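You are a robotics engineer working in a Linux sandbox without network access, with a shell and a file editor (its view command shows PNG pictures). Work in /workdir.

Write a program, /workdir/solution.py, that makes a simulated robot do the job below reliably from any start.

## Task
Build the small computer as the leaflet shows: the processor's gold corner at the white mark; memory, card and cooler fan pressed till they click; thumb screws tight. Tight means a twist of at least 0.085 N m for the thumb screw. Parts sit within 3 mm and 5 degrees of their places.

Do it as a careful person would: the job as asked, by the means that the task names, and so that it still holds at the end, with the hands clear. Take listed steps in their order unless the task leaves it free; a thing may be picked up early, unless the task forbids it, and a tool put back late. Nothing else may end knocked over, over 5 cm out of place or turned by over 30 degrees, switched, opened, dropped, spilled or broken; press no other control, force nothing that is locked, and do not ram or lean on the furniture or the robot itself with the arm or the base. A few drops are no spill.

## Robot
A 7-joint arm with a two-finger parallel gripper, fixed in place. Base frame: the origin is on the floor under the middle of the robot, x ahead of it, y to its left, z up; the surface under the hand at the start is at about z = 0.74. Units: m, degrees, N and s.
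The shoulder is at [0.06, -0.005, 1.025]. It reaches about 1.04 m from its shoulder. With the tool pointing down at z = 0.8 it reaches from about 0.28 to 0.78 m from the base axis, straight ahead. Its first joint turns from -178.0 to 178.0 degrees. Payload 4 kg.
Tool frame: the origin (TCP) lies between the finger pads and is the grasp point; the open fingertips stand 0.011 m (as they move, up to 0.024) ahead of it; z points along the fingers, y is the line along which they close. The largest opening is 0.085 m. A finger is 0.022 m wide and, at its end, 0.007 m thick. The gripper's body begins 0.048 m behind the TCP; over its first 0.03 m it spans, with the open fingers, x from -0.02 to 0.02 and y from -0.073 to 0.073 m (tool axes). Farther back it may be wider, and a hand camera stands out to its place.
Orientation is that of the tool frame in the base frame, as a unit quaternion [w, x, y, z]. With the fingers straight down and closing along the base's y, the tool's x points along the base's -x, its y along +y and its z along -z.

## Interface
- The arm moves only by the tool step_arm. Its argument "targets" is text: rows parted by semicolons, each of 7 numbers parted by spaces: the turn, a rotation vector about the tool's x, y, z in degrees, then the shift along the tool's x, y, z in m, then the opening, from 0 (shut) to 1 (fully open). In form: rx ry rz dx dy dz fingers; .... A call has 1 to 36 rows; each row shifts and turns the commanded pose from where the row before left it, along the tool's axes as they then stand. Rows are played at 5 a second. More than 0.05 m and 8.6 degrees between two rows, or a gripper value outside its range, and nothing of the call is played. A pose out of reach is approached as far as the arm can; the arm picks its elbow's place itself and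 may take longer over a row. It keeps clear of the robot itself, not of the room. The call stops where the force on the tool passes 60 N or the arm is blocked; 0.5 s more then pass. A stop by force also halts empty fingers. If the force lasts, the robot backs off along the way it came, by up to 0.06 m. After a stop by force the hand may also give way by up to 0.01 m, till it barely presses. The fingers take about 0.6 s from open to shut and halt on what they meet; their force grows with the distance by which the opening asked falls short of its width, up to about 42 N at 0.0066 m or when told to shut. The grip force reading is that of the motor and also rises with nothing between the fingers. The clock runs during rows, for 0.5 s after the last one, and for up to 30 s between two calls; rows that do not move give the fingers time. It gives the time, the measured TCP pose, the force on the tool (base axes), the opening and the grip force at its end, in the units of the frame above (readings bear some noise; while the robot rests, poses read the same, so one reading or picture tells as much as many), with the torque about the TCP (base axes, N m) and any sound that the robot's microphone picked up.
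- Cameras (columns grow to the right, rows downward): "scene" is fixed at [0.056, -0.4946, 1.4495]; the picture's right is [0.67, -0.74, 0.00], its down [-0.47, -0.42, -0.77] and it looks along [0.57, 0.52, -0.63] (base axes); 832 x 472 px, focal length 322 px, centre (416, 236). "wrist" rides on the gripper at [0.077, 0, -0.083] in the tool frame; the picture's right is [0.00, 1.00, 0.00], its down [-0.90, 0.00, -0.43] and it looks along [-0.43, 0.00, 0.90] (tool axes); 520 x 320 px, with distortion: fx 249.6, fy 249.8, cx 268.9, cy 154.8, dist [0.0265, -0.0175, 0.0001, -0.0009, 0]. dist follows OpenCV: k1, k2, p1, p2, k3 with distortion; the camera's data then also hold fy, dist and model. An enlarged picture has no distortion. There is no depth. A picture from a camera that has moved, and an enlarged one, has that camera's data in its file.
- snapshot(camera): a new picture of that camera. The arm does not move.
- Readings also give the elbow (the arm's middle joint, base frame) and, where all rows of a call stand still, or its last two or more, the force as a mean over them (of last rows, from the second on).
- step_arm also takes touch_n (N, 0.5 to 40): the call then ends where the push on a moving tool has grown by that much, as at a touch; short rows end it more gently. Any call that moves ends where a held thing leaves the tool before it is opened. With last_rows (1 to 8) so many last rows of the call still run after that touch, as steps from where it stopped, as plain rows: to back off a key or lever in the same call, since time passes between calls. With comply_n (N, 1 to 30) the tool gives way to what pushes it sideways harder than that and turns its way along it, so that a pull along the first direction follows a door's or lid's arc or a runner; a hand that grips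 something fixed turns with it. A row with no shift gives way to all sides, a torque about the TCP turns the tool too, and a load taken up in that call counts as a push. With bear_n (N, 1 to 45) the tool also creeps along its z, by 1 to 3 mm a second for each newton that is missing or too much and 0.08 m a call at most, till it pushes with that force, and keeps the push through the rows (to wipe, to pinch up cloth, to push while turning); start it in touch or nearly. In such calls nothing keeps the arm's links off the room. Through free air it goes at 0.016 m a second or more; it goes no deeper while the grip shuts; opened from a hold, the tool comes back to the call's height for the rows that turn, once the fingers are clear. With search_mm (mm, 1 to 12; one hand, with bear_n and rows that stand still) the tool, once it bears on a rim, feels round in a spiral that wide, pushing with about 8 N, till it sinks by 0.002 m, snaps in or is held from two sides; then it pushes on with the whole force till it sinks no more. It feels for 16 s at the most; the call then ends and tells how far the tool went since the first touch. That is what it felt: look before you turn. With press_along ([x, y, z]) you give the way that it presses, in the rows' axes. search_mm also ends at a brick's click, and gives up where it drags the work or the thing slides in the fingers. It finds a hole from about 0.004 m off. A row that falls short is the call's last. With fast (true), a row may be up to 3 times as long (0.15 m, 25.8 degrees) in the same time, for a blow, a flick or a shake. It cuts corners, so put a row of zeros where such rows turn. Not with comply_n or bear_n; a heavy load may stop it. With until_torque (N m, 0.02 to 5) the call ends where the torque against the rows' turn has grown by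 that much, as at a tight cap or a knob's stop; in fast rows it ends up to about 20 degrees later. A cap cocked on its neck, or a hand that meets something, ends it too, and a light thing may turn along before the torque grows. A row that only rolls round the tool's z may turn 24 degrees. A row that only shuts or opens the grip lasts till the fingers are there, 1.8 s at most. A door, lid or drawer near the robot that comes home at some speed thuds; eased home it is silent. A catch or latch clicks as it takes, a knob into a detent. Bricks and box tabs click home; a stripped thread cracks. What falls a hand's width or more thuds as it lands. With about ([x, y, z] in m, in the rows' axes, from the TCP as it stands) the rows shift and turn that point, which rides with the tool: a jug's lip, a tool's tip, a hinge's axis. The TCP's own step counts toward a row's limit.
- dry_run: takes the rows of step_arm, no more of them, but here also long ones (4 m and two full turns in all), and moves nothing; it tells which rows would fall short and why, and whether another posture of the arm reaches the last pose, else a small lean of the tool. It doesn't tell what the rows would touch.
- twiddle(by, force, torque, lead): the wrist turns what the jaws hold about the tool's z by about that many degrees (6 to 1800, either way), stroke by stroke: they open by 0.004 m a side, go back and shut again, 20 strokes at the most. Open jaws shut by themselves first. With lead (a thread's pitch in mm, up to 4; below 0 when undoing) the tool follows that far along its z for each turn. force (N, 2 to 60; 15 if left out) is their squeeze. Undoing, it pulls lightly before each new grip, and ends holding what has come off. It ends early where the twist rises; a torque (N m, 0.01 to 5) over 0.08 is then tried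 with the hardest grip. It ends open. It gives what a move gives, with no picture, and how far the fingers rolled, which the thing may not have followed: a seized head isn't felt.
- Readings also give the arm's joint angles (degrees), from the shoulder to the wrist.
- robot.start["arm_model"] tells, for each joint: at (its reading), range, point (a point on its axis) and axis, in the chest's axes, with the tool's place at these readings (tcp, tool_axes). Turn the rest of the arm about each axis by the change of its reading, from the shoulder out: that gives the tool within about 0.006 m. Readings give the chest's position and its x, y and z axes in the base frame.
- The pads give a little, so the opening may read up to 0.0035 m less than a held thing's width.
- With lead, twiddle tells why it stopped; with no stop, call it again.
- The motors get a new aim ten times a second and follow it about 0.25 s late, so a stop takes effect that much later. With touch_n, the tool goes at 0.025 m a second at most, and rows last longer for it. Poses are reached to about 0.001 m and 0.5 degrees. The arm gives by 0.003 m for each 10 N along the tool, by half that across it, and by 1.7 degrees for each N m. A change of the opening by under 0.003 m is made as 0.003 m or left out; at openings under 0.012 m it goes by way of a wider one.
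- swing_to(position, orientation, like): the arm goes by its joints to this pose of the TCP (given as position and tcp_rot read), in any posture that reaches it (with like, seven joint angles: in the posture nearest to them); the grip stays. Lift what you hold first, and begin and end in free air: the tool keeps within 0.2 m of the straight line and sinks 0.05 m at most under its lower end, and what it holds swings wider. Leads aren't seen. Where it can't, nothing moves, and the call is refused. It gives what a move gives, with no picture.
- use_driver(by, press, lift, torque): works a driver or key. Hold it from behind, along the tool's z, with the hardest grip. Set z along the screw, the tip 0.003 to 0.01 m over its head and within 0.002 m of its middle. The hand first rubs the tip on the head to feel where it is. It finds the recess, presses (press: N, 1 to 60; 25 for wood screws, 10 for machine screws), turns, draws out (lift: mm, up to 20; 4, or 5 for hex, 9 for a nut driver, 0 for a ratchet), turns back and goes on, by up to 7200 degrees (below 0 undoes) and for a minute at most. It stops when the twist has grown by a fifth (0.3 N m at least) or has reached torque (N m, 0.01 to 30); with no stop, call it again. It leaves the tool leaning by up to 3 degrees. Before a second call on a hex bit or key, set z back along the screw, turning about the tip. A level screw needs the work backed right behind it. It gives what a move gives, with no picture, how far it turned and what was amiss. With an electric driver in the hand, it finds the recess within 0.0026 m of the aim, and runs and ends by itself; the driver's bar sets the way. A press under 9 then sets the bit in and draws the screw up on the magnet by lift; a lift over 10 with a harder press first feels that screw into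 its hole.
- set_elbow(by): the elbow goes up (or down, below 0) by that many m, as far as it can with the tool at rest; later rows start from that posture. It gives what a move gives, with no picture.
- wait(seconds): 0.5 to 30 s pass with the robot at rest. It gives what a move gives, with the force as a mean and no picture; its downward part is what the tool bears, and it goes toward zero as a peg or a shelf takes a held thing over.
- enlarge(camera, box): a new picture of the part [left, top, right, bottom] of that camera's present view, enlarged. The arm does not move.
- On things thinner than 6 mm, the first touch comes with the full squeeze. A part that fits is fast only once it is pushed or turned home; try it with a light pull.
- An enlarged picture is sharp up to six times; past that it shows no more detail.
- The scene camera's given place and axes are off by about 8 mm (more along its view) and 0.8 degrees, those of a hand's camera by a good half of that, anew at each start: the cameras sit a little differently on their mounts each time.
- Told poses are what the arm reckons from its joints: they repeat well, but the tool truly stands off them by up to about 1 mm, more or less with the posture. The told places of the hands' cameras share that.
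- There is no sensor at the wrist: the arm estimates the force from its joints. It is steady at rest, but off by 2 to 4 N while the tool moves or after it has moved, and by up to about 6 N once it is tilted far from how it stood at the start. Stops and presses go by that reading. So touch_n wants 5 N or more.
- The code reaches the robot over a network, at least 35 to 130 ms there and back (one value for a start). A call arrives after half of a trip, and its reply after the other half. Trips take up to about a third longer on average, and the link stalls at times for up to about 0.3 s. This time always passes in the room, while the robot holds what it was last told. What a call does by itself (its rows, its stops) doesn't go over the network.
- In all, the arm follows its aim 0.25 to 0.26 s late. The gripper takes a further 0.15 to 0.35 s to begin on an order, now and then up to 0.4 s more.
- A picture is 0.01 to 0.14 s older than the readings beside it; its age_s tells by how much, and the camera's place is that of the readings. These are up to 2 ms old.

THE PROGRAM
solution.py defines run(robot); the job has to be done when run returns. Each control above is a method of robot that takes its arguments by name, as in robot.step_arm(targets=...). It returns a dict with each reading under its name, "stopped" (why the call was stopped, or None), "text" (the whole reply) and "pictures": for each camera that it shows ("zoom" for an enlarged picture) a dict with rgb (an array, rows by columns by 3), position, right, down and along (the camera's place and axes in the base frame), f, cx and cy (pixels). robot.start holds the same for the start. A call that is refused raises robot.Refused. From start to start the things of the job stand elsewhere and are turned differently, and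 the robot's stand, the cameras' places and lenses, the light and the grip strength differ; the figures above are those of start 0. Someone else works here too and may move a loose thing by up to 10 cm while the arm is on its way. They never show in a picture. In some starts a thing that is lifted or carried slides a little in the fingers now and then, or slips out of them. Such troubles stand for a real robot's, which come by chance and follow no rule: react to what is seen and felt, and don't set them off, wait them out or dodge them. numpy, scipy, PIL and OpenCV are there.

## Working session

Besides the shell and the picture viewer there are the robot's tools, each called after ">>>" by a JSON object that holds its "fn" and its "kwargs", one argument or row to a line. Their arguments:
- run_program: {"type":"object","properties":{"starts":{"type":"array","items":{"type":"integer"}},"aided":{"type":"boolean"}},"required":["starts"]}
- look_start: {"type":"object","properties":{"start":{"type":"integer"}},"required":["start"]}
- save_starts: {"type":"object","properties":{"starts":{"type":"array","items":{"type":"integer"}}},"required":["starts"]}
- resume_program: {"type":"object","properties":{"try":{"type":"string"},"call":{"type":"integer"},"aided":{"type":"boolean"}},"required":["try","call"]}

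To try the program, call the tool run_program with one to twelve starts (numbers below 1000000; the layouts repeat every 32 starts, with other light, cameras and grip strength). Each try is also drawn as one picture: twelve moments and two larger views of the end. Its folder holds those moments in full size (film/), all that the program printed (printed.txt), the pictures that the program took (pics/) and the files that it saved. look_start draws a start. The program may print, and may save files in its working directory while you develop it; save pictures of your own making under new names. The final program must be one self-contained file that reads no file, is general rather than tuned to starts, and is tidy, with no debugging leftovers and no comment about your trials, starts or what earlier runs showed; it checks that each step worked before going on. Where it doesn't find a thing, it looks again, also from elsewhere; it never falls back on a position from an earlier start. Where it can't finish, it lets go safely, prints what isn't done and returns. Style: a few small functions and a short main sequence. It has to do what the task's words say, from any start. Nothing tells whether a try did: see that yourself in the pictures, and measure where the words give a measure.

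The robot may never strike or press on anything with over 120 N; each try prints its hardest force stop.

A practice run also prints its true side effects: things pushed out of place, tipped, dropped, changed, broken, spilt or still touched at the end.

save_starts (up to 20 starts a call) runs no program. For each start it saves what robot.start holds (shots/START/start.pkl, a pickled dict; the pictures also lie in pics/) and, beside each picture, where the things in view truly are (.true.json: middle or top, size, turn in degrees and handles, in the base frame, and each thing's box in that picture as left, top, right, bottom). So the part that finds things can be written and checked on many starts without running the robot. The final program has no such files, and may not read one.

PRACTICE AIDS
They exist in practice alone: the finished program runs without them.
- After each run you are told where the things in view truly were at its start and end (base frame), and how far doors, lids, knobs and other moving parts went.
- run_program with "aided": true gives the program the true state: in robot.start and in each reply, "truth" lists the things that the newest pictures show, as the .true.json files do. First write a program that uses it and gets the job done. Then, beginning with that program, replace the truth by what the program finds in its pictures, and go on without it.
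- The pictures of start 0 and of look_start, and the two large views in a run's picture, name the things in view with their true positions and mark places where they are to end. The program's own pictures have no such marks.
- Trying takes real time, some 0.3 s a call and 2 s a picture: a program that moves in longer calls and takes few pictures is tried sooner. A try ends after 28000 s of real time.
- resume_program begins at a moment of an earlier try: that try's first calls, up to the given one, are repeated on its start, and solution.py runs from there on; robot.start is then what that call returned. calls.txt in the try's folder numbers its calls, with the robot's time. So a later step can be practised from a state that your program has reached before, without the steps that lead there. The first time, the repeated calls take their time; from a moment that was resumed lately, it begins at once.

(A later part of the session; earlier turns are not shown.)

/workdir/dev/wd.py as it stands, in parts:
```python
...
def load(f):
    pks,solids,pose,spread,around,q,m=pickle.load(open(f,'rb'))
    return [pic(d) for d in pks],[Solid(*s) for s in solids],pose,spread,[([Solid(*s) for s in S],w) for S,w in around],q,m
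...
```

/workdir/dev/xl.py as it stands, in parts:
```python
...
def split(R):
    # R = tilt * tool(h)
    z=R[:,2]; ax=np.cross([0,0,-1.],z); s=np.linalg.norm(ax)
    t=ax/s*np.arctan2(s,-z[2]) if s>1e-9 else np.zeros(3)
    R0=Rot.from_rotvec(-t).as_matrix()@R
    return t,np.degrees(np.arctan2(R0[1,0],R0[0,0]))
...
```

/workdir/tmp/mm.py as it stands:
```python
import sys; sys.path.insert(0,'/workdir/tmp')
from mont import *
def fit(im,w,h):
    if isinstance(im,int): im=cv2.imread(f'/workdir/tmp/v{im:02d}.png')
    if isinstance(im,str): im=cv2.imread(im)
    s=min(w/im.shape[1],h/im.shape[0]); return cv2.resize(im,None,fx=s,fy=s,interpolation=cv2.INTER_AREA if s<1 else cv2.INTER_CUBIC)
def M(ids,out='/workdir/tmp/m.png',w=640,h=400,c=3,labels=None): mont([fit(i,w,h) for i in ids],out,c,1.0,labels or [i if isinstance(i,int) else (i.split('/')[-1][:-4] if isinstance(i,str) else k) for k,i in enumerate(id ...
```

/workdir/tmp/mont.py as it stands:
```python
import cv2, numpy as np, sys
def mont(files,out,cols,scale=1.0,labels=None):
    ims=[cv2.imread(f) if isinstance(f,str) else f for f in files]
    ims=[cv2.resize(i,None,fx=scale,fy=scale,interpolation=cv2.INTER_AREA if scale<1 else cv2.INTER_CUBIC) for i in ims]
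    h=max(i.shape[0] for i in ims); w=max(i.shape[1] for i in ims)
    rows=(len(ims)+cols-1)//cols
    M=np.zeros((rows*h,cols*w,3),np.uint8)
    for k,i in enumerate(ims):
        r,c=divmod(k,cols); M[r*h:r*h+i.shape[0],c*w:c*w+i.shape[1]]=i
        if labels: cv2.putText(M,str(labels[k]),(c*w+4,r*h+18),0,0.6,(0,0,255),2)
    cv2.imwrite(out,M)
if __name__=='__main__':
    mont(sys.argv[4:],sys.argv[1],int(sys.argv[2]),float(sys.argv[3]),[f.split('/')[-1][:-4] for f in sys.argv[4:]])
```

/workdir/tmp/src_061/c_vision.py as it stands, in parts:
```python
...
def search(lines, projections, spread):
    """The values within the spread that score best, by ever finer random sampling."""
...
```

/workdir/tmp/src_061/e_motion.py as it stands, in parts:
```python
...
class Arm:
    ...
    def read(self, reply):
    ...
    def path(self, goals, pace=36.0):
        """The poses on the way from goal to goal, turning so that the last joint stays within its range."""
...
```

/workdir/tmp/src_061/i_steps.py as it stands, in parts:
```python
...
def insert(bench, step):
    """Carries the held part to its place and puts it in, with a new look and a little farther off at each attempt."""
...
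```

```bash
cd /workdir && cat src/h_plan.py
```

```text
# ---------------------------------------------------------------- planning a move

Holds = namedtuple("Holds", "tools points widths depths slacks costs")
Plan = namedtuple("Plan", "cost step hold width depth slack opening")
REGRASP_COST, RUN_IN, EASY_REACH = 12.0, 25.0, 650.0


def face_holds(handle, face, half):
    """The holds from over one face of a handle, as (tool, point held, width, depth, area of the pad that bears)."""
    pad = np.array([(x, 0, -z) for x in np.arange(-10.5, 11) for z in np.arange(0.25, 37, 0.5) if abs(x) - z < 8.6])
    reach = 10 * int(max(half[0] - 8, 0) / 10)
    for depth, pitch in product([depth for depth in handle.depths if depth <= max(2 * half[2], 6)], np.arange(-60, 61, 7.5)):
        tip = hand_pose([0, 0, 0], 0, pitch)
        tip = raised(tip, -depth - moved(tip, [(x, 0, z) for x, z in PAD])[:, 2].min())
        x, _, z = moved(tip, pad).T
        x, tool = x[(z < 0) & (z > -2 * half[2])], face @ tip @ frame(z=-fingertip(2 * half[1]))
        for slide in range(-reach, reach + 1, 10):
            slid = tool.copy()
            slid[:3, 3] += (slide - x.mean()) * face[:3, 0]
            yield slid, moved(face, [slide, 0, -depth / 2]), 2 * half[1], depth, (abs(x - x.mean() + slide) < half[0]).sum() / 2


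@lru_cache(None)
def holds_of(name):
    """All ways to hold a part that keep the fingers off the rest of it, in the part's frame."""
    kind, found = KINDS[name], []
    for handle, axes in product(kind.handles, Rotation.create_group("O").as_matrix()):
        across, bounds = "xyz"[np.abs(axes[:, 1]).argmax()], np.reshape(handle.bounds, (3, 2))
        if across not in handle.across:
            continue
        half = np.abs(axes.T @ np.ptp(bounds, axis=1)) / 2
        face = frame(*bounds.mean(1) + half[2] * axes[:, 2])
        face[:3, :3] = axes
        fingers = np.r_[edge_points(pads(2 * half[1] + 1), 1.0), edge_points(gripper(2 * half[1] + 1)[:-1], 4.0)]
        proud = [solid for solid in kind.solids if np.abs(corners([solid], inv(face))[:, 1]).max() > half[1] + 0.5]
        for tool, point, width, depth, area in face_holds(handle, face, half):
            if not proud or distance(moved(tool, fingers), proud) > 0.05:
                cost = 80 / np.sqrt(area) + 2 * handle.across.index(across)
                found += [(turn @ tool, moved(turn, point), width, depth, 0, cost) for turn in turns_of(name)]
    return Holds(*map(np.array, zip(*found)))


def rough_holds(name, pose, count):
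    """Holds on any two opposite spots of a part in this pose. By their slack it turns as the fingers close."""
    solids, aspects, random, found = KINDS[name].solids, aspects_of(name), np.random.default_rng(), []
    spots, normals = (np.swapaxes(field[:, :, :12], 1, 2).reshape(-1, 3) for field in (aspects.spots, aspects.normals))
    behind = (spots * normals).sum(1)[:, None] - normals @ spots.T
    opposite = (normals @ normals.T < -0.95) & (behind > 0) & (cdist(spots, spots) ** 2 - behind ** 2 < 6)
    spots, normals = moved(pose, spots + middle_of(solids)), normals @ pose[:3, :3].T
    skin = np.r_[spots, moved(pose, edge_points(solids, 2.0))]
    picks = random.choice(np.argwhere(opposite & (abs(normals[:, 2]) < 0.9)), count)
    for pair, normal in zip(spots[picks], normals[picks[:, 0]]):
        x, y, z = pair[0] - pair[1]
        heading, roll = np.degrees([np.arctan2(-x, y), np.arctan2(z, np.hypot(x, y)) * min(random.uniform(0, 1.5), 1)])
        tip = (hand_pose(pair.mean(0), heading + random.laplace(0, 5)) @ frame(rx=roll + random.laplace(0, 3))
               @ frame(ry=random.normal(0, 30)) @ frame(random.uniform(-9, 9), 0, 1 + random.exponential(5)))
        ends, points = moved(inv(tip), pair), moved(inv(tip), skin)
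        margin, between = min(11 - abs(ends[:, 0]).max(), -ends[:, 2].max()), points[(abs(points[:, 0]) < 12) & (points[:, 2] < 1)]
        if margin > 1 and between[:, 2].min() > -37 and np.ptp(between[:, 1]) < min(np.ptp(ends[:, 1]) + 9, FULL_OPENING - 6):
            width, slack = np.ptp(between[:, 1]), np.ptp(between[:, 1]) - np.ptp(ends[:, 1])
            tool = inv(pose) @ tip @ frame(0, between[:, 1].min() + width / 2, -fingertip(width))
            cost = 8 + slack + 16 / margin + 100 * (1 - (normal @ tip[:3, 1]) ** 2)
            depth = pair[:, 2].max() - moved(tip, [(x, 0, z) for x, z in PAD])[:, 2].min()
            found.append((tool, moved(inv(pose), pair.mean(0)), width, depth, slack + 0.1, cost))
    return Holds(*map(np.array, zip(*found))) if found else holds_of(name)


def strain(name, holds, pose, steepest=62):
    """What each hold costs with the part in this pose; endless where the arm or the table rule it out."""
    costs = np.full(len(holds.costs), np.inf)
    some = np.flatnonzero(holds.tools[:, :3, 2] @ pose[2, :3] < -np.cos(np.radians(steepest)))
    tools = pose @ holds.tools[some]
    lean, roll = lean_of(tools), wrist_roll(tools)
    lowest = np.c_[pad_points(tools, holds.widths[some])[..., 2], tools[:, 2, :3] @ corners(CAMERAS).T + tools[:, 2, 3:]].min(1)
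    possible = (abs(roll) < 165 - 0.8 * lean) & (lowest > TABLE_Z + 0.1)
    possible &= reachable(tools) & reachable(raised(tools @ frame(z=-RUN_IN), 90))
    lever = norm((holds.points[some] - middle_of(KINDS[name].solids)) @ pose[:2, :3].T, axis=1)
    costs[some[possible]] = (lean / 16 + 1.5 * (lean / 45) ** 4 + (lever / 21) ** 2 + (roll / 130) ** 4)[possible]
    return costs


@lru_cache(None)
def hand_shape(width):
    return CAMERAS + hand(width), edge_points(CAMERAS + hand(width)), corners(CAMERAS + gripper(width))


def clearance(width, tool, solids):
    """The gap between the hand, at this opening, and the solids. Only the pads may come near the table."""
    own, edges, body = hand_shape(round(2 * width) / 2)
    spine = moved(tool, [[0, 0, z] for z in (0, -80, -160, -280)])
    near = [solid for solid in solids if (spine @ solid.normals.T - solid.limits).max(1).min() < 120] or solids
    return min(distance(moved(tool, edges), near), distance(corners(near, inv(tool)), own), moved(tool, body)[:, 2].min() - TABLE_Z)


def obstacles(bench, lot, seat):
    """All solids that the hand must keep off while it moves the part in this seat."""
    things = [*bench.things(but=lot), (lot.solids(but=seat), lot.pose), (SURROUNDINGS, bench.case)]
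    return [solid for thing in things for solid in placed(*thing)]


def slot_of(bench, name, pose):
    """For a part that sticks in a slot of its stand: that stand's lot, and the turn that sets the part upright there."""
    solids = KINDS[name].solids
    points, thin = moved(pose, edge_points(solids)), pose[:3, np.ptp(extent(solids), axis=0).argmin()]
    for lot in bench.lots:
        if lot.name == name and lot.stand and lot.pose is not None and abs(thin[2]) < 0.3:
            sunk = points[distance(points[:, None], placed(lot.stand, lot.pose)) < -2]
            if len(sunk):
                return lot, frame(*sunk.mean(0), *np.degrees(np.cross(thin, thin * [1, 1, 0]))) @ frame(*-sunk.mean(0))
    return None, None


def rest_step(lot, seat):
    """The step that puts a part down in this seat."""
    sunk = max(extent(lot.stand)[1, 2] - extent(lot.kind.solids, seat)[0, 2], 0) if lot.stand else 0
    return Step(lot.name, lot, seat, sunk + 1, 0.6 * sunk if sunk > 2 else 10)


def on_table(step):
    return isinstance(step.host, Lot) and not step.host.stand


def free_spots(bench, radius, near, count=2):
    """Places on the table, well within reach, where a part has room all round."""
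    spots = moved(bench.case, [(x, y, TABLE_Z - FLOOR_Z) for x in range(-440, 481, 20) for y in range(-180, 181, 20)])
    outlines = [footprint(*thing) for thing in bench.things()]
    room = np.array([min(-cv2.pointPolygonTest(line, spot[:2].tolist(), True) for line in outlines) for spot in spots]) - radius
    inside = moved(inv(bench.case), spots)[:, 1] - extent(TABLE_TOP)[0, 1] - radius
    merit = np.minimum(room, 70) + np.minimum(inside, 80) / 2
    merit -= abs(norm((spots - SHOULDER)[:, :2], axis=1) - 480) / 3 + norm(spots - near, axis=1) / 15
    merit[(room < 10) | (inside < 25)] = -np.inf
    for _ in range(count):
        if merit.max() > -np.inf:
            best = spots[merit.argmax()]
            merit[norm(spots - best, axis=1) < 150] = -np.inf
            yield best


def rests(bench, name, origin, leaving):
    """The steps that would put a part down for another hold: in the vacant slots of its stand, or on the table."""
    kind, steps = KINDS[name], []
    for lot in bench.lots:
        if lot.name == name and lot.stand and lot.pose is not None:
            taken = [extent(kind.solids, seat).mean(0) for seat in lot.seats if seat is not leaving]
            for seat, slot in product(kind.seats, kind.slots):
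                if all(norm((middle - seat[:3, 3])[:2]) > 15 for middle in taken):
                    steps += [rest_step(lot, frame(*seat[:3, 3]) @ frame(rz=turn) @ frame(*-seat[:3, 3]) @ seat @ slot)
                              for turn in (0, 180)]
    for spot in free_spots(bench, norm(np.ptp(extent(kind.solids), axis=0)) / 2, origin.pose[:3, 3]):
        for side, yaw in product(kind.sides, range(0, 360, 45)):
            steps.append(rest_step(Lot(name, frame(*spot, rz=bearing(spot) + yaw), []), lying(name, side)))
    return steps


def onward_costs(bench, step, lot, seat, moves):
    """The steps that could take a part on, each with the cost of the way from there to its goal."""
    goals = [step._replace(place=step.place @ turn) for turn in turns_of(step.name)]
    targets, holds = goals + rests(bench, step.name, lot, seat), holds_of(step.name)
    strains = np.array([strain(step.name, holds, bench.goal(target), 1 if target.fastening == "screw" else 62) for target in targets])
    onward = np.r_[np.zeros(len(goals)), np.full(len(targets) - len(goals), np.inf)]
    for _ in range(4):
        by_hold = (strains + onward[:, None]).min(0) + holds.costs
        onward[len(goals):] = REGRASP_COST * (1 + moves) + (strains[len(goals):] + by_hold).min(1)
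    return targets, onward, strains


def repeat_costs(bench, tools):
    """What keeps the hand from taking hold again in a pose that has failed more than once."""
    failures = sum((norm((tools - failed)[:, :3, 3], axis=1) < 20) & (norm((tools - failed)[:, :3, :3], axis=(1, 2)) < 0.6)
                   for failed in bench.failed_holds)
    return 8 * np.maximum(failures - 1, 0)


def best_plan(bench, pose, solids, holds, targets, costs):
    """The plainest of the holds and targets, with the costs given for each pair, that leaves the hand room at both ends."""
    name, best = targets[0].name, Plan(np.inf, *[None] * 6)
    costs = costs + holds.costs + strain(name, holds, pose) + repeat_costs(bench, pose @ holds.tools)
    order = np.argsort(costs.min(0))[:np.isfinite(costs).any(0).sum()]
    near = [solid for solid in solids if distance(moved(pose, edge_points(KINDS[name].solids)), [solid]) < 20]
    tips = pad_points(pose @ holds.tools[order], holds.widths[order] + 3)
    order = order[np.broadcast_to(distance(tips, near), order.shape) > 0.3]
    for k in order[np.unique(np.geomspace(1, len(order) + 1, 1500).astype(int))[:-1] - 1]:
        width = holds.widths[k]
        if costs[:, k].min() >= best.cost:
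            break
        room = clearance(width, pose @ holds.tools[k], solids)
        for spare, enough in ((12, 2), (5, 1), (3, 0.3)) * int(room > 0.3):
            opening = np.clip(width + spare, 13, FULL_OPENING)
            gap = min(room, clearance(opening, pose @ holds.tools[k], solids))
            if gap > enough:
                break
        else:
            continue
        for t in np.argsort(costs[:, k])[:20]:
            cost = costs[t, k] + 30 / spare ** 2 + 2 * max(3 - gap, 0)
            if cost >= best.cost:
                break
            there = clearance(max(width + 4, 13), bench.goal(targets[t]) @ holds.tools[k], solids)
            cost += 2 * max(1.5 - there, 0)
            if there > -1.2 and cost < best.cost:
                best = Plan(cost, targets[t], holds.tools[k], width, holds.depths[k], holds.slacks[k], opening)
    return best


def plan_move(bench, step, lot, seat, moves):
    """How to hold a part and where to take it. One that lies awkwardly is taken anyhow and laid on the table."""
    name, pose, solids = step.name, lot.pose @ seat, obstacles(bench, lot, seat)
    targets, onward, strains = onward_costs(bench, step, lot, seat, moves)
    plans = [best_plan(bench, pose, solids, holds_of(name), targets, strains + onward[:, None])]
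    spots = [(target._replace(place=raised(target.place, 10)), cost) for target, cost in zip(targets, onward) if on_table(target)]
    spots += [(target._replace(place=raised(lying(name, frame(*-pose[:3, 3]) @ pose), 10)), 200) for target, _ in spots[::5]]
    for count in (8000, 60000) if lot.loose and spots and not slot_of(bench, name, pose)[0] else ():
        holds = rough_holds(name, pose, count)
        costs = np.array([strain(name, holds, bench.goal(target)) + cost for target, cost in spots])
        plans.append(best_plan(bench, pose, solids, holds, [target for target, _ in spots], costs))
        if any(plan.step for plan in plans):
            break
    return min(plans, key=lambda plan: plan.cost)


def best_shift(bench, solids, pose, tool, width, around):
    """The shift along the table that gives a thing, with the tool on it, most room within easy reach."""
    low, high = extent(solids, pose)
    walls = [solid for solid in around if extent([solid])[1, 2] > low[2] + 2]
    points, merits = moved(pose, edge_points(solids, 8.0))[:, None], {}
    for way in range(0, 360, 10):
        for shift in np.outer(range(10, 201, 10), frame(rz=way)[:3, 0]):
            gaps, end, spot = distance(points + shift, walls), frame(*shift) @ tool, (low + high) / 2 + shift
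            near_edge = moved(inv(bench.case), spot)[1] < extent(TABLE_TOP)[0, 1] + 70
            if gaps.min() < -1 or near_edge or not reachable(end) or clearance(width, end, around) < 1:
                break
            beyond = max(norm((spot - SHOULDER)[:2]) - EASY_REACH, 0)
            merits[tuple(shift)] = np.sqrt(np.clip(gaps, 0, 30)).mean() - beyond / 80 - norm(shift) / 1000
    if not merits:
        raise Trouble("there is no way to take hold of it")
    return np.array(max(merits, key=merits.get))


def plan_drag(bench, lot, seat):
    """For a part that the fingers cannot get round: the shut tool on its top, and the shift to a better spot."""
    solids, pose, around = lot.kind.solids, lot.pose @ seat, obstacles(bench, lot, seat)
    low, high = extent(solids, pose)
    spot = np.r_[(low + high)[:2] / 2, high[2]]
    tool = max((hand_pose(spot, bearing(spot) + turn, pitch) @ frame(z=-fingertip(0))
                for turn in range(-90, 91, 15) for pitch in (0, 15, 30, 45)),
               key=lambda tool: (reachable(raised(tool, 90)), min(clearance(0, tool, around), 10) - lean_of(tool) / 5))
    return tool, best_shift(bench, solids, pose, tool, 0, around)


def pinch_of(lot):
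    """The tool, leaning towards the robot, that takes the near side of a stand between its ends."""
    depth, length, _ = np.ptp(extent(lot.stand), axis=0)
    away = lot.pose @ frame(*middle_of(lot.stand)[:2], rz=180 * (moved(inv(lot.pose), SHOULDER)[0] > 0))
    return away @ hand_pose([7 - depth / 2, 0, 16.5], 0, 35) @ frame(-11, 0, 2 - fingertip(length))


def plan_rest(bench, step, lot, seat, hold):
    """The step that puts down a part which was taken with this hold and does not go into its place."""
    targets, onward, strains = onward_costs(bench, step, lot, seat, 0)
    allowed = (holds_of(step.name).tools == hold).all((1, 2)) & (onward[:, None] > 0)
    plan = best_plan(bench, lot.pose @ seat, obstacles(bench, lot, seat), holds_of(step.name), targets,
                     np.where(allowed, strains + onward[:, None], np.inf))
    return plan.step or rest_step(lot, seat)
```

```bash
cd /workdir && ls dev; cat dev/wrap.py; cat dev/e8.py 2>/dev/null; cat dev/ck.py
```

```text
__pycache__
ba1.py
ck.py
cl.sh
col.py
dp.py
dr.py
e1.py
e10.py
e11.py
e13.py
e14.py
e2.py
e3.py
e4.py
e5.py
e6.py
e7.py
e8.py
e9.py
ei.py
ej.py
elib.py
ev.py
ev2.py
ev3.py
fp.py
fs.sh
gm.py
gt.py
h1.py
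heldstat.py
heldtruth.py
ld.py
lf.py
lg.sh
m1.py
m10.py
m11.py
m2.py
m3.py
m4.py
m5.py
m6.py
m7.py
m8.py
m9.py
mt.py
ov.sh
ow.sh
pf.py
pl.py
pl2.py
pl3.py
st.py
st1.sh
sub.py
sv.py
track.py
wd.py
wd2.py
wd3.py
wd4.py
wd5.py
wrap.py
xl.py


# ======== DEV ONLY ========
import os, sys, time, pickle, traceback, inspect as _insp, json
np.set_printoptions(suppress=True, linewidth=220, precision=2)
cv2.setNumThreads(1)
_L = {'f': None, 'n': 0, 'pic': 0, 'truth': {}, 't': 0}
_dbg = []
def note(*a):
    if _L['f'] is None: _L['f'] = open('log.txt', 'w')
    print(*[np.round(x, 2) if isinstance(x, (float, np.ndarray, np.floating)) else x for x in a], file=_L['f'], flush=True)
_fit = fit
def fit(pictures, solids, pose, spread, around=(), pivot=None):
    t = time.process_time(); q, m = _fit(pictures, solids, pose, spread, around, pivot); who = _insp.stack(0)[1].function
    if who.startswith('<'): who = _insp.stack(0)[2].function
    if who == 'refit': who = _insp.stack(0)[3].function + ('*' if spread[0] > 10 else '')
    _L['pic'] += 1
    if who != 'best_pose': note('   fit#%d' % _L['pic'], who, 'd', offsets(inv(pose) @ q), 'm', m, 'cpu %.1f' % (time.process_time() - t))
    if who not in ('survey', 'confirm', 'sight_pads', 'best_pose'):
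        ims, pks = [], []; tup = lambda S: [tuple(s) for s in S]
        for p in pictures:
            l = outline(p, solids, q, around, 6); im = p.rgb[..., ::-1].astype(np.uint8).copy()
            if len(l.points):
                uv = p.pixels(moved(inv(p.pose) @ q, l.points)); g, w = edge_gaps(l, uv, 1.2)
                for u, k in zip(uv, w): cv2.circle(im, (int(u[0] * 16), int(u[1] * 16)), 13, (0, 255, 0) if k > .4 else (255, 0, 255), -1, cv2.LINE_AA, 4)
            ims.append(cv2.resize(im, (520, 320))); pk = dict(p.__dict__); pk['rgb'] = p.rgb.astype(np.uint8); pk['blockers'] = [(tup(S), w) for S, w in p.blockers]; pks.append(pk)
        os.makedirs('fits', exist_ok=True); cv2.imwrite('fits/%03d.jpg' % _L['pic'], np.hstack(ims))
        pickle.dump((pks, tup(solids), pose, spread, [(tup(S), w) for S, w in around], q, m), open('fits/%03d.pkl' % _L['pic'], 'wb'))
    return q, m
_sm = strict_match
def strict_match(*a):
    s = _sm(*a); st = _insp.stack(0); note('   strict', st[2 if st[1].function == 'is_shifted' else 1].function, _L.get('name'), '%.2f' % s); return s
_ce = colour_errors
def colour_errors(*a):
    e = _ce(*a); note('   colour_errors', e); return e
_pg = plan_move
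def plan_move(bench, step, lot, seat, moves):
    t = time.process_time(); p = _pg(bench, step, lot, seat, moves)
    if p.step is None: note('   plan NONE'); return p
    h = p.step.host
    note('   plan', h if isinstance(h, str) else ('STAND' if h.stand else 'TABLE', p.step.place[2, :3].round(1)), 'hold', p.hold[:3, 3], p.hold[:3, 2], 'lean %.0f %.0f' % (lean_of(lot.pose @ seat @ p.hold), lean_of(bench.goal(p.step) @ p.hold)), np.array(p[3:]), 'cost %.0f' % p.cost, 'cpu %.1f' % (time.process_time() - t)); return p
NAMES={'mainboard':'small mainboard','power unit':'slim power unit','memory':'blue memory module','thumb screw':'thumb screw','cooler fan':'cooler fan','processor':'new processor','cage':'twin drive cage','drive':'small hard drive','card':'network card','heatsink':'small heatsink','case fan':'white case fan'}
def _pk(p):
    d = dict(p.__dict__); d['rgb'] = p.rgb.astype(np.uint8); d['blockers'] = [([tuple(s) for s in S], w) for S, w in p.blockers]; return d
def _true(name, near):
    for n in sorted(_L['truth'], reverse=True)[:6]:
        c = [t for t in _L['truth'][n] if t['name'] == NAMES[name]]
        if c: return sorted(c, key=lambda t: (t['tilt'] < 5 and any(norm(1000 * np.array(t['centre']) - q) < 6 for q in _L.get('known', ())), norm(1000 * np.array(t['centre'][:2]) - near[:2])))[0]
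def _draw(p, solids, q, around=()):
    l = outline(p, solids, q, around, 5); im = p.rgb[..., ::-1].astype(np.uint8).copy()
    if len(l.points):
        uv = p.pixels(moved(inv(p.pose) @ q, l.points)); g, w = edge_gaps(l, uv, 1.2)
        for u, k in zip(uv, w): cv2.circle(im, (int(u[0] * 16), int(u[1] * 16)), 13, (0, 255, 0) if k > .4 else (255, 0, 255), -1, cv2.LINE_AA, 4)
    return cv2.resize(im, (520, 320))
def _dump(bench, name, wide, close, pose, match):
    S = KINDS[name].solids; c = moved(pose, extent(S).mean(0)); _L['dump'] = _L.get('dump', 0) + 1; t = _true(name, c)
    note('   FOUND', _L['dump'], name, moved(inv(bench.case), c).round(0), 'up', pose[2, :3].round(2), 'm', match, t and ('true off', (1000 * np.array(t['centre']) - c).round(1), 'tilt', t['tilt'], round(np.degrees(np.arccos(pose[2, 2]))), 'yaw', t['yaw'], round(yaw_of(pose))))
    cv2.imwrite('found%02d.jpg' % _L['dump'], np.hstack([_draw(p, S, pose, bench.things()[:-1]) for p in close[:2]]))
    pickle.dump(dict(name=name, lost=bench.lost, wide=[_pk(p) for p in wide], near=[_pk(p) for p in close], truth=t, case=bench.case, pose=pose, things=[([tuple(s) for s in S], w) for S, w in bench.things()]), open('lost%02d.pkl' % _L['dump'], 'wb'))
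_fl = find_lost
def find_lost(bench, name):
    _save(bench, _L['k'] - 1, 'find%02d.pkl' % (_L.get('dump', 0) + 1)); note('   SEARCH', _L.get('dump', 0) + 1, 'after call', _L['n']); return _fl(bench, name)
class Spy:
    def __init__(s, robot): s.robot = robot; s.start = robot.start; s.Refused = robot.Refused
    def __getattr__(s, name):
        def call(**k):
            who = [f.function for f in _insp.stack(0)[2:8]]
            r = getattr(s.robot, name)(**k); _L['n'] += 1
            for t in r.get('truth') or []: _L['truth'].setdefault(_L['n'], []).append({a: b for a, b in t.items() if 'box' not in a})
            if 'position' in r:
                _L['t'] = r.get('time', _L['t']); extra = {a: b for a, b in k.items() if a not in ('targets', 'position', 'orientation', 'like', 'press_along')}
                odd = [l for l in r['text'].split('\n') if not l.split(':')[0] in ('time', 'position', 'tcp_rot', 'wrist_force', 'moment', 'gripper_width', 'grasp_force', 'joint angles', 'elbow', 'chest position', 'chest axes')]
                note('  c%d' % _L['n'], '%.0fs' % _L['t'], name if name != 'step_arm' else '<'.join(w for w in who[1:4]), len(k.get('targets', '').split(';')), extra or '', 1000 * np.array(r['position']), 'F', r['wrist_force'], 'M', r['moment'], 'w %.1f' % (1000 * r['gripper_width']), 'g', r['grasp_force'], 'j3,7', r['joint angles'][2::4], ('STOP ' + str(r['stopped'])) if r['stopped'] else '', ' | '.join(odd)[:600])
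            return r
        return call
def _save(bench, k, file=None):
    a = bench.arm
    pickle.dump(dict(k=k, n=_L['n'], camera=a.camera, mount=a.mount, lens=a.lens, opening=a.opening,
                     bench={key: v for key, v in bench.__dict__.items() if key not in ('arm', 'built', 'lots', 'load')}, lots=[(l.name, l.pose, l.seats, not l.loose) for l in bench.lots], built=[(n, p) for n, _, p in bench.built]), open(file or 'state%02d.pkl' % k, 'wb'))
_prepare, _install = prepare, install
def prepare(robot):
    if CFG.get('resume'):
        st = pickle.load(open(CFG['resume'], 'rb')); a = Arm.__new__(Arm); a.robot, a.clicked = robot, False
        a.read(robot.wait(seconds=0.5)); a.camera, a.mount, a.lens, a.opening = st['camera'], st['mount'], st['lens'], st['opening']
        bench = Bench(a, None); bench.lots = []
        for n, p, seats, kit in st['lots']: l = Lot(n, p, None if kit or 'lost' not in st['bench'] else seats); l.seats = seats; bench.lots.append(l)
        bench.__dict__.update(st['bench']); bench.case[2, 3] = FLOOR_Z; bench.built = [(n, CASE if n == 'case' else KINDS[n].solids, p) for n, p in st['built']]
        _L['n'] += st['n']; del STEPS[:st['k']]; _L['k'] = st['k']
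    else:
        bench = _prepare(robot); _L['k'] = 0
        note('mount', offsets(bench.arm.mount), 'case', offsets(bench.case), 'leaflet', offsets(inv(bench.case) @ bench.leaflet))
        for l in bench.lots: note('  lot', l.name, None if l.pose is None else offsets(l.pose)[[0, 1, 5]])
    if 'count' in CFG: del STEPS[CFG['count']:]
    return bench
def install(bench, step):
    if _L['k'] in CFG.get('skip', ()): _L['k'] += 1; return
    _L['name'] = step.name; _save(bench, _L['k']); note('== step', _L['k'], step.name, 'after call', _L['n'], 'cpu %.0f' % time.process_time()); _L['k'] += 1
    r = _install(bench, step); _save(bench, _L['k']); return r
_run = run
def run(robot):
    t = time.time(); note('keys', list(robot.start))
    try: _run(Spy(robot))
    except Exception as e:
        note(traceback.format_exc()); print('EXC', repr(e), 'step', _L.get('k'))
    note('END real %.0f cpu %.0f' % (time.time() - t, time.process_time())); pickle.dump(_L['truth'], open('truth.pkl', 'wb'))
# practice drops with recovery: the first carry of the chosen steps lets go on the way
_ins8, _inst8, _tig8 = insert, install, tighten
_L['dropped'] = []
class Practice(Exception): pass
def insert(bench, step):
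    arm = bench.arm; k0 = _L['k'] - 1
    if k0 in CFG.get('drop', ()) and _L['dropped'].count(k0) < CFG.get('times', 1) and isinstance(step.host, str):
        _L['dropped'].append(k0); rng = np.random.default_rng(int(arm.lens['f'] * 1000) + CFG.get('seed', 0) + 77 * k0 + 1000 * len(_L['dropped']))
        poses = arm.path(bench.route(raised(bench.goal(step) @ inv(bench.held), step.entry + 20))); n = len(poses)
        k = int(rng.integers(1, max(n - 5, 2))); rows = [offsets(inv(a) @ b) for a, b in zip(poses, poses[1:])]
        tilt = np.r_[0, 0, 0, rng.normal() * 3, rng.normal() * 3, 0]
        arm.play(rows[:k - 1] + [rows[k - 1] + tilt * (norm(tilt) + norm(rows[k - 1][3:]) < 8)])
        arm.opening = min(arm.width + 14, FULL_OPENING); arm.play(rows[k:k + 4] + [STILL] * 2)
        note('TROUBLE practice drop at row', k, 'of', n); raise Practice()
    return _ins8(bench, step)
def tighten(bench, step):
    if CFG.get('tight'): return _tig8(bench, step)
    bench.arm.call('twiddle', by=200, force=15, lead=1.0); return True
def install(bench, step):
    k = _L['k']
    if step.host not in [n for n, _, _ in bench.built] or step.name == 'heatsink' and 'processor' not in [n for n, _, _ in bench.built]: _L['k'] += 1; return
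    try: return _inst8(bench, step)
    except Practice:
        _L['k'] = k; bench.lost, bench.load = bench.arm.tool @ bench.held, []
        with suppress(Trouble): let_go(bench); find_case_again(bench)
        return install(bench, step)
    except Trouble as t:
        note('GAVE UP', k, repr(t)); print('gave up', k, step.name); bench.lost = None; bench.load = []; bench.lots = [l for l in bench.lots if not l.loose]
_fl8 = find_lost
def find_lost(bench, name):
    if _L.get('nf', (0, 0))[0] == _L['k'] and _L['nf'][1] >= 3: raise Trouble('not searched again')
    try: _fl8(bench, name); _L['nf'] = (0, 0)
    except Trouble: _L['nf'] = (_L['k'], (_L['nf'][1] if _L.get('nf', (0, 0))[0] == _L['k'] else 0) + 1); raise
_L['nf'] = (0, 0)
# ck.py RUNPREFIX...: end state of aided runs against the leaflet
import pickle,glob,sys,re,numpy as np
W={'small mainboard':([(-68,9.5,770)],360),'new processor':([(-54,27.5,763)],360),'small heatsink':([(-54,27.5,782)],180),'cooler fan':([(-54,27.5,801)],90),'network card':([(-129.5,47.5,784)],360),
'blue memory module':([(-62,-28.5,775),(-62,-50.5,775)],360),'slim power unit':([(121,22,769)],360),'twin drive cage':([(53,22,779)],360),'white case fan':([(53,-80,778)],360),'small hard drive':([(40.5,38,794),(65.5,38,794)],360),
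'thumb screw':([(-145,-67.5,765),(9,53.5,765),(53,-40,765)],1)}
for d in sorted(g for a in sys.argv[1:] for g in glob.glob('/workdir/runs/%s*'%a)):
    T=pickle.load(open(d+'/truth.pkl','rb')); L=[t for n in sorted(T) for t in T[n]]; case=[t for t in L if t['name']=='small computer case'][-1]
    a=np.radians(case['yaw']); R=np.array([[np.cos(a),np.sin(a),0],[-np.sin(a),np.cos(a),0],[0,0,1]]); bad=[]; worst=0
    for name,(spots,sym) in W.items():
        for s in spots:
            c=[(R@(1000*(np.array(t['centre'])-[*case['centre'][:2],0]))-s,t) for t in L if t['name']==name]; c=[x for x in c if np.linalg.norm(x[0])<11]
            if not c: bad.append(name+' MISSING'); continue
            e,t=c[-1]; y=(t['yaw']-case['yaw']+sym/2)%sym-sym/2; worst=max(worst,np.linalg.norm(e))
            if np.linalg.norm(e)>2.5 or abs(y)>3 or t['tilt']>2: bad.append('%s %s yaw %d tilt %d'%(name,e.round(1),y,t['tilt']))
    log=open(d+'/log.txt').read(); steps=re.split('== step ',log)[1:]
    print(d.split('/')[-1],'OK' if not bad else bad,'worst %.1f'%worst,'snaps',[s.split()[0] for s in steps if re.search('heard[^|]*(snap|click)',s)],'tight',[s.split()[0] for s in steps if 'torque asked' in s],'sounds',set(re.findall(r'heard: *([a-z ,]*)',log))-{'snap','snap '},'slips',log.count('TROUBLE Slipped'))
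```

```bash
cd /workdir && cat src/f_bench.py
```

```text
# ---------------------------------------------------------------- the bench

LOOK_Z, KIT_Z, LANE_Y = 1045.0, 815.0, 20.0
SURVEY_SPOTS = ((-360, -70), (-140, -130), (100, -130), (340, -130), (470, 0), (300, 100), (-60, 60))


def view_pose(spot, target=None):
    """The tool high over the bench, its camera near the spot and looking straight down or towards the target."""
    heading = bearing(spot)
    outward = frame(rz=heading)[:3, 0]
    for radius in np.arange(np.clip((spot - SHOULDER) @ outward, 350, 750), 340, -10):
        tilt = 0 if target is None else np.degrees(np.arctan2((target - SHOULDER) @ outward - radius, 400)) - 5
        tool = hand_pose([*(SHOULDER + (radius - 34) * outward)[:2], LOOK_Z], heading, CAMERA_TILT + np.clip(tilt, -14, 15))
        if reachable(tool):
            break
    return tool


class Lot:
    """Parts of one kind that wait together: of the kit, on their stand if they have one, or loose ones."""

    def __init__(self, name, pose=None, seats=None):
        self.name, self.kind, self.pose, self.loose = name, KINDS[name], pose, seats is not None
        self.stand, self.seats = ([], seats) if self.loose else (self.kind.stand, list(self.kind.seats))
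        self.bare, self.missed, self.origin = not (self.loose or self.stand), False, None

    def give_up(self, seat):
        """Strikes out the part in this seat, and gives its pose."""
        self.seats = [other for other in self.seats if other is not seat]
        return self.pose @ seat

    def is_shifted(self, picture, pose):
        """Whether a part of the kit that stands on the bare table, where anyone may move it, is off this pose."""
        return self.bare and strict_match([picture], self.kind.solids, pose) < 0.58

    def solids(self, but=None):
        return self.stand + [solid for seat in self.seats if seat is not but for solid in placed(self.kind.solids, seat)]


class Bench:
    """What is known of the case, the parts built into it, the kit round it and the part in the hand."""

    def __init__(self, arm, case):
        self.arm, self.case, self.leaflet = arm, case, None
        self.built, self.lots = [("case", CASE, frame())], [Lot(name) for name in KINDS]
        self.load, self.gripped, self.held, self.doubtful = [], None, None, False
        self.lost, self.failed_holds = None, []

    def assembly(self):
        return [solid for _, solids, pose in self.built for solid in placed(solids, pose)]

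    def things(self, but=None):
        """All that stands on the table, as (solids, pose) pairs."""
        lots = [(lot.solids(), lot.pose) for lot in self.lots if lot is not but and lot.pose is not None and lot.solids()]
        return [(self.assembly(), self.case), *lots, (LEAFLET_SPACE, self.leaflet)]

    def poses_of(self, name):
        """Where the parts of a kind are known to be."""
        waiting = [lot.pose @ seat for lot in self.lots if lot.name == name and lot.pose is not None for seat in lot.seats]
        return waiting + [self.case @ pose for other, _, pose in self.built if other == name]

    def goal(self, step):
        if isinstance(step.host, Lot):
            return step.host.pose @ step.place
        return self.case @ next(pose for name, _, pose in self.built if name == step.host) @ step.place

    def unwind(self):
        """Rises high and takes the arm's plain posture again, if the arm finds a way there."""
        spot = SHOULDER + moved(frame(rz=bearing(moved(self.case, [0, -100, 0]))), [400, 0, 75])
        self.arm.go(raised(self.arm.tool, max(LOOK_Z - self.arm.tool[2, 3], 0)))
        with suppress(Refusal):
            self.arm.swing(hand_pose(spot, bearing(spot)))

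    def route(self, goal):
        """A way that takes the hand and its load over the kit and past the front of the leaflet."""
        start = self.arm.tool
        moving = hand(self.arm.width) + CAMERAS + (placed(self.load, self.held) if self.load else [])
        top = max(KIT_Z, *(extent(*thing)[1, 2] for thing in self.things()[:-1]))
        below = max(tool[2, 3] - extent(moving, tool)[0, 2] for tool in self.arm.path([goal]))
        height = max(top + 25 + below, min(start[2, 3], goal[2, 3]))
        ends = [raised(tool, max(height - tool[2, 3], 0)) for tool in (start, goal)]
        lane = [frame(*self.case[:3, 1] * min(LANE_Y - moved(inv(self.case), tool[:3, 3])[1], 0)) @ tool for tool in ends]
        return ends[0], *(lane if height < LOOK_Z - 10 else []), ends[1], goal

    def travel(self, goal, rest=2):
        """Goes to the goal, and once more by way of the plain posture if the arm falls short or winds itself up."""
        arm = self.arm
        arm.go(*self.route(goal), rest=rest)
        if not arm.is_at(goal) or abs(arm.joints[2]) > 75 and not self.load:
            note("UNWIND", arm.joints)  #D
            self.unwind()
            arm.move(*self.route(goal), rest=rest)


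def sight_pads(arm):
    """The open pads as the camera shows them."""
    solids, picture = pads(arm.width), arm.look()
    picture.blockers = []
    pose, _ = fit([picture], solids, arm.tool, [12, 12, 14, 0, 0, 0])
    picture = arm.look(corners(solids, pose), 20)
    picture.blockers = []
    pose, match = fit([picture], solids, pose, [3, 3, 3, 0.6, 0.6, 0.6])
    return (picture, solids, pose, arm.tool), match


def find_case(arm):
    """Looks round from near the robot till the case is in view."""
    first = bearing(arm.tool[:3, 3])
    arm.move(raised(arm.tool, 1100 - arm.tool[2, 3]))
    for turn in (0, 35, -35, 70, -70, 15, -15):
        heading = np.clip(first, 20, 55) + turn
        spot = SHOULDER + moved(frame(rz=heading), [380, 0, 70])
        (arm.move if turn else arm.swing)(hand_pose(spot, heading, CAMERA_TILT + 10))
        arm.grip(FULL_OPENING)
        (picture, _, seen, tool), match = sight_pads(arm)
        if match > 0.55:
            arm.mount = arm.mount @ inv(picture.pose) @ frame(*(tool - seen)[:3, 3]) @ picture.pose
        picture = arm.look()
        chart = Chart([picture], frame(*SHOULDER[:2], TABLE_Z, rz=heading - 90) @ frame(-450, 250), (900, 500))
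        for pose in chart.candidates(placed(CASE, frame(z=8)), [], 2):
            pose, match = fit([picture], CASE, pose @ frame(z=8), [5, 5, 5, 0.5, 0.5, 2])
            if match > 0.45:
                return pose
    raise Trouble("the case was not found")


def calibrate_camera(arm, case):
    """Finds the camera's true place on the hand by looking at the pads, and at the case from several sides."""
    sightings, pad_sightings = [], []
    for x, y, turn, pitch in ((0, -60, 0, 25), (90, -20, -70, 10), (0, 10, 0, 0), (-90, -20, 70, 10), (0, -60, 0, 25)):
        arm.move(hand_pose(moved(case, [x, y, 190]), yaw_of(case) + 90 + turn, pitch), rest=4)
        picture = arm.look(corners(CASE, case))
        pose, match = fit([picture], CASE, case, [5, 5, 5, 0.7, 0.7, 1])
        if match > 0.45:
            sightings.append((picture, CASE, pose, None))
        sighting, match = sight_pads(arm)
        if match > 0.6:
            pad_sightings.append(sighting)
    if len(sightings) < 3 or not pad_sightings:
        raise Trouble("the hand camera could not be calibrated")
    arm.mount = calibrate(sightings + pad_sightings, arm.mount)
    pose, _ = fit([arm.look(corners(CASE, case))], CASE, case, [5, 5, 5, 0.7, 0.7, 1])
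    return frame(*pose[:2, 3], FLOOR_Z, rz=yaw_of(pose))


def find_case_again(bench):
    """Looks where the case stands now, as it may have been pushed."""
    arm = bench.arm
    arm.opening = FULL_OPENING
    bench.travel(view_pose(moved(bench.case, [0, -60, 0]), bench.case[:3, 3]), rest=4)
    pose, match = refit([arm.look(corners(CASE, bench.case), 30)], bench.assembly(), bench.case)
    if match > 0.35:
        bench.case = raised(pose, FLOOR_Z - pose[2, 3])


def survey(bench, shift=(0, 0)):
    """Looks over the whole bench and notes where the leaflet and the kit stand."""
    arm, pictures = bench.arm, []
    arm.opening = FULL_OPENING
    arm.move(raised(arm.tool, LOOK_Z - arm.tool[2, 3]))
    for spot in SURVEY_SPOTS:
        arm.move(view_pose(moved(bench.case, [*np.add(spot, shift), 0])))
        pictures.append(arm.look())
    if bench.leaflet is None:
        behind = [bench.case @ frame(x, y, -8) for x in (-70, 0, 50) for y in (240, 310)]
        bench.leaflet, _ = max((fit(pictures, LEAFLET, pose, [60, 50, 0, 0, 0, 16]) for pose in behind), key=lambda f: f[1])

    def confirm(lot, poses, enough):
        best = enough
        for pose in poses:
            nearest = sorted(pictures, key=lambda picture: norm((picture.pose - pose)[:2, 3]))[:3]
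            pose, match = fit(nearest, lot.solids(), frame(*pose[:2, 3], TABLE_Z, rz=yaw_of(pose)), [3, 3, 0, 0, 0, 3])
            if match > best:
                lot.pose, best = pose, match
            if match > 0.62:
                return

    waiting = [lot for lot in bench.lots if lot.seats and not lot.loose]
    for lot in waiting:
        known, lot.pose = lot.pose, None
        confirm(lot, [] if known is None else [known], 0.5)
    chart = Chart(pictures, bench.case @ frame(-640, -300, -8), (1380, 720))
    for count, enough in ((2, 0.55), (8, 0.42)):
        for lot in waiting:
            if lot.pose is None:
                confirm(lot, chart.candidates(lot.solids(), bench.things(), count), enough)


def inspect(bench, lot):
    """Looks at a lot from the side that tells which way round it is; tells whether it is there."""
    arm, kind, solids, pose = bench.arm, lot.kind, lot.solids(), lot.pose
    if kind.front is None:
        view = view_pose(moved(bench.case, [-60, -60, 0]) * 0.2 + pose[:3, 3] * 0.8, pose[:3, 3])
    else:
        face = pose @ frame(rz=kind.front)
        view = min((view_pose(moved(face, [side * 180, 0, 0]), pose[:3, 3]) for side in BOTH), key=lambda tool: (
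            abs((inv(face) @ tool @ arm.camera)[0, 3]) < 110, norm(tool[:3, 3] - moved(bench.case, [100, -100, 0]))))
    arm.opening = FULL_OPENING
    bench.travel(view)
    arm.raise_elbow()
    picture = arm.look(corners(solids, pose), 15)
    picture.blockers += bench.things(but=lot)
    poses, matches = zip(*(fit([picture], solids, pose @ frame(rz=turn), [5, 5, 0, 0, 0, 4])
                           for turn in range(0, 360 // kind.symmetry, 90 if lot.name == "processor" else 180)))
    best = np.argmax(25 * np.array(matches) - np.log(colour_errors(picture, solids, poses)))
    lot.pose = poses[best] if matches[best] > 0.4 and not lot.is_shifted(picture, poses[best]) else None
    return lot.pose is not None
```

```bash
cd /workdir && python - <<'E'
import json,numpy as np,glob
d='/workdir/runs/061_start269/pics/'
for i in (474,481,507,519):
    j=json.load(open(d+'%d_zoom.json'%i)); print(i,{k:np.round(j[k],2).tolist() for k in ('position','right','along')})
import sys; sys.path.insert(0,'tmp')
from mm import *
# fan inspect pictures from logged runs
import re
ims=[]
for r in sorted(glob.glob('runs/060_start*')):
    log=open(r+'/log.txt').read().split('== step 12')[1]
    n=int(re.search(r'fit#(\d+) inspect',log).group(1)); 
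    import pickle
    p=pickle.load(open(r+'/fits/%03d.pkl'%n,'rb'))[0][0]['rgb'][...,::-1]
    ims.append(np.ascontiguousarray(p[:,100:420]))
M(ims,w=420,h=420,c=4)
E
```

```text
474 {'position': [0.79, -0.39, 0.96], 'right': [0.31, -0.95, -0.0], 'along': [0.07, 0.02, -1.0]}
481 {'position': [0.8, -0.39, 0.88], 'right': [0.31, -0.95, -0.0], 'along': [0.07, 0.03, -1.0]}
507 {'position': [0.41, -0.41, 0.96], 'right': [-0.99, 0.15, 0.01], 'along': [-0.06, -0.33, -0.94]}
519 {'position': [0.44, 0.03, 0.86], 'right': [1.0, -0.0, 0.0], 'along': [-0.0, -0.94, -0.34]}
```

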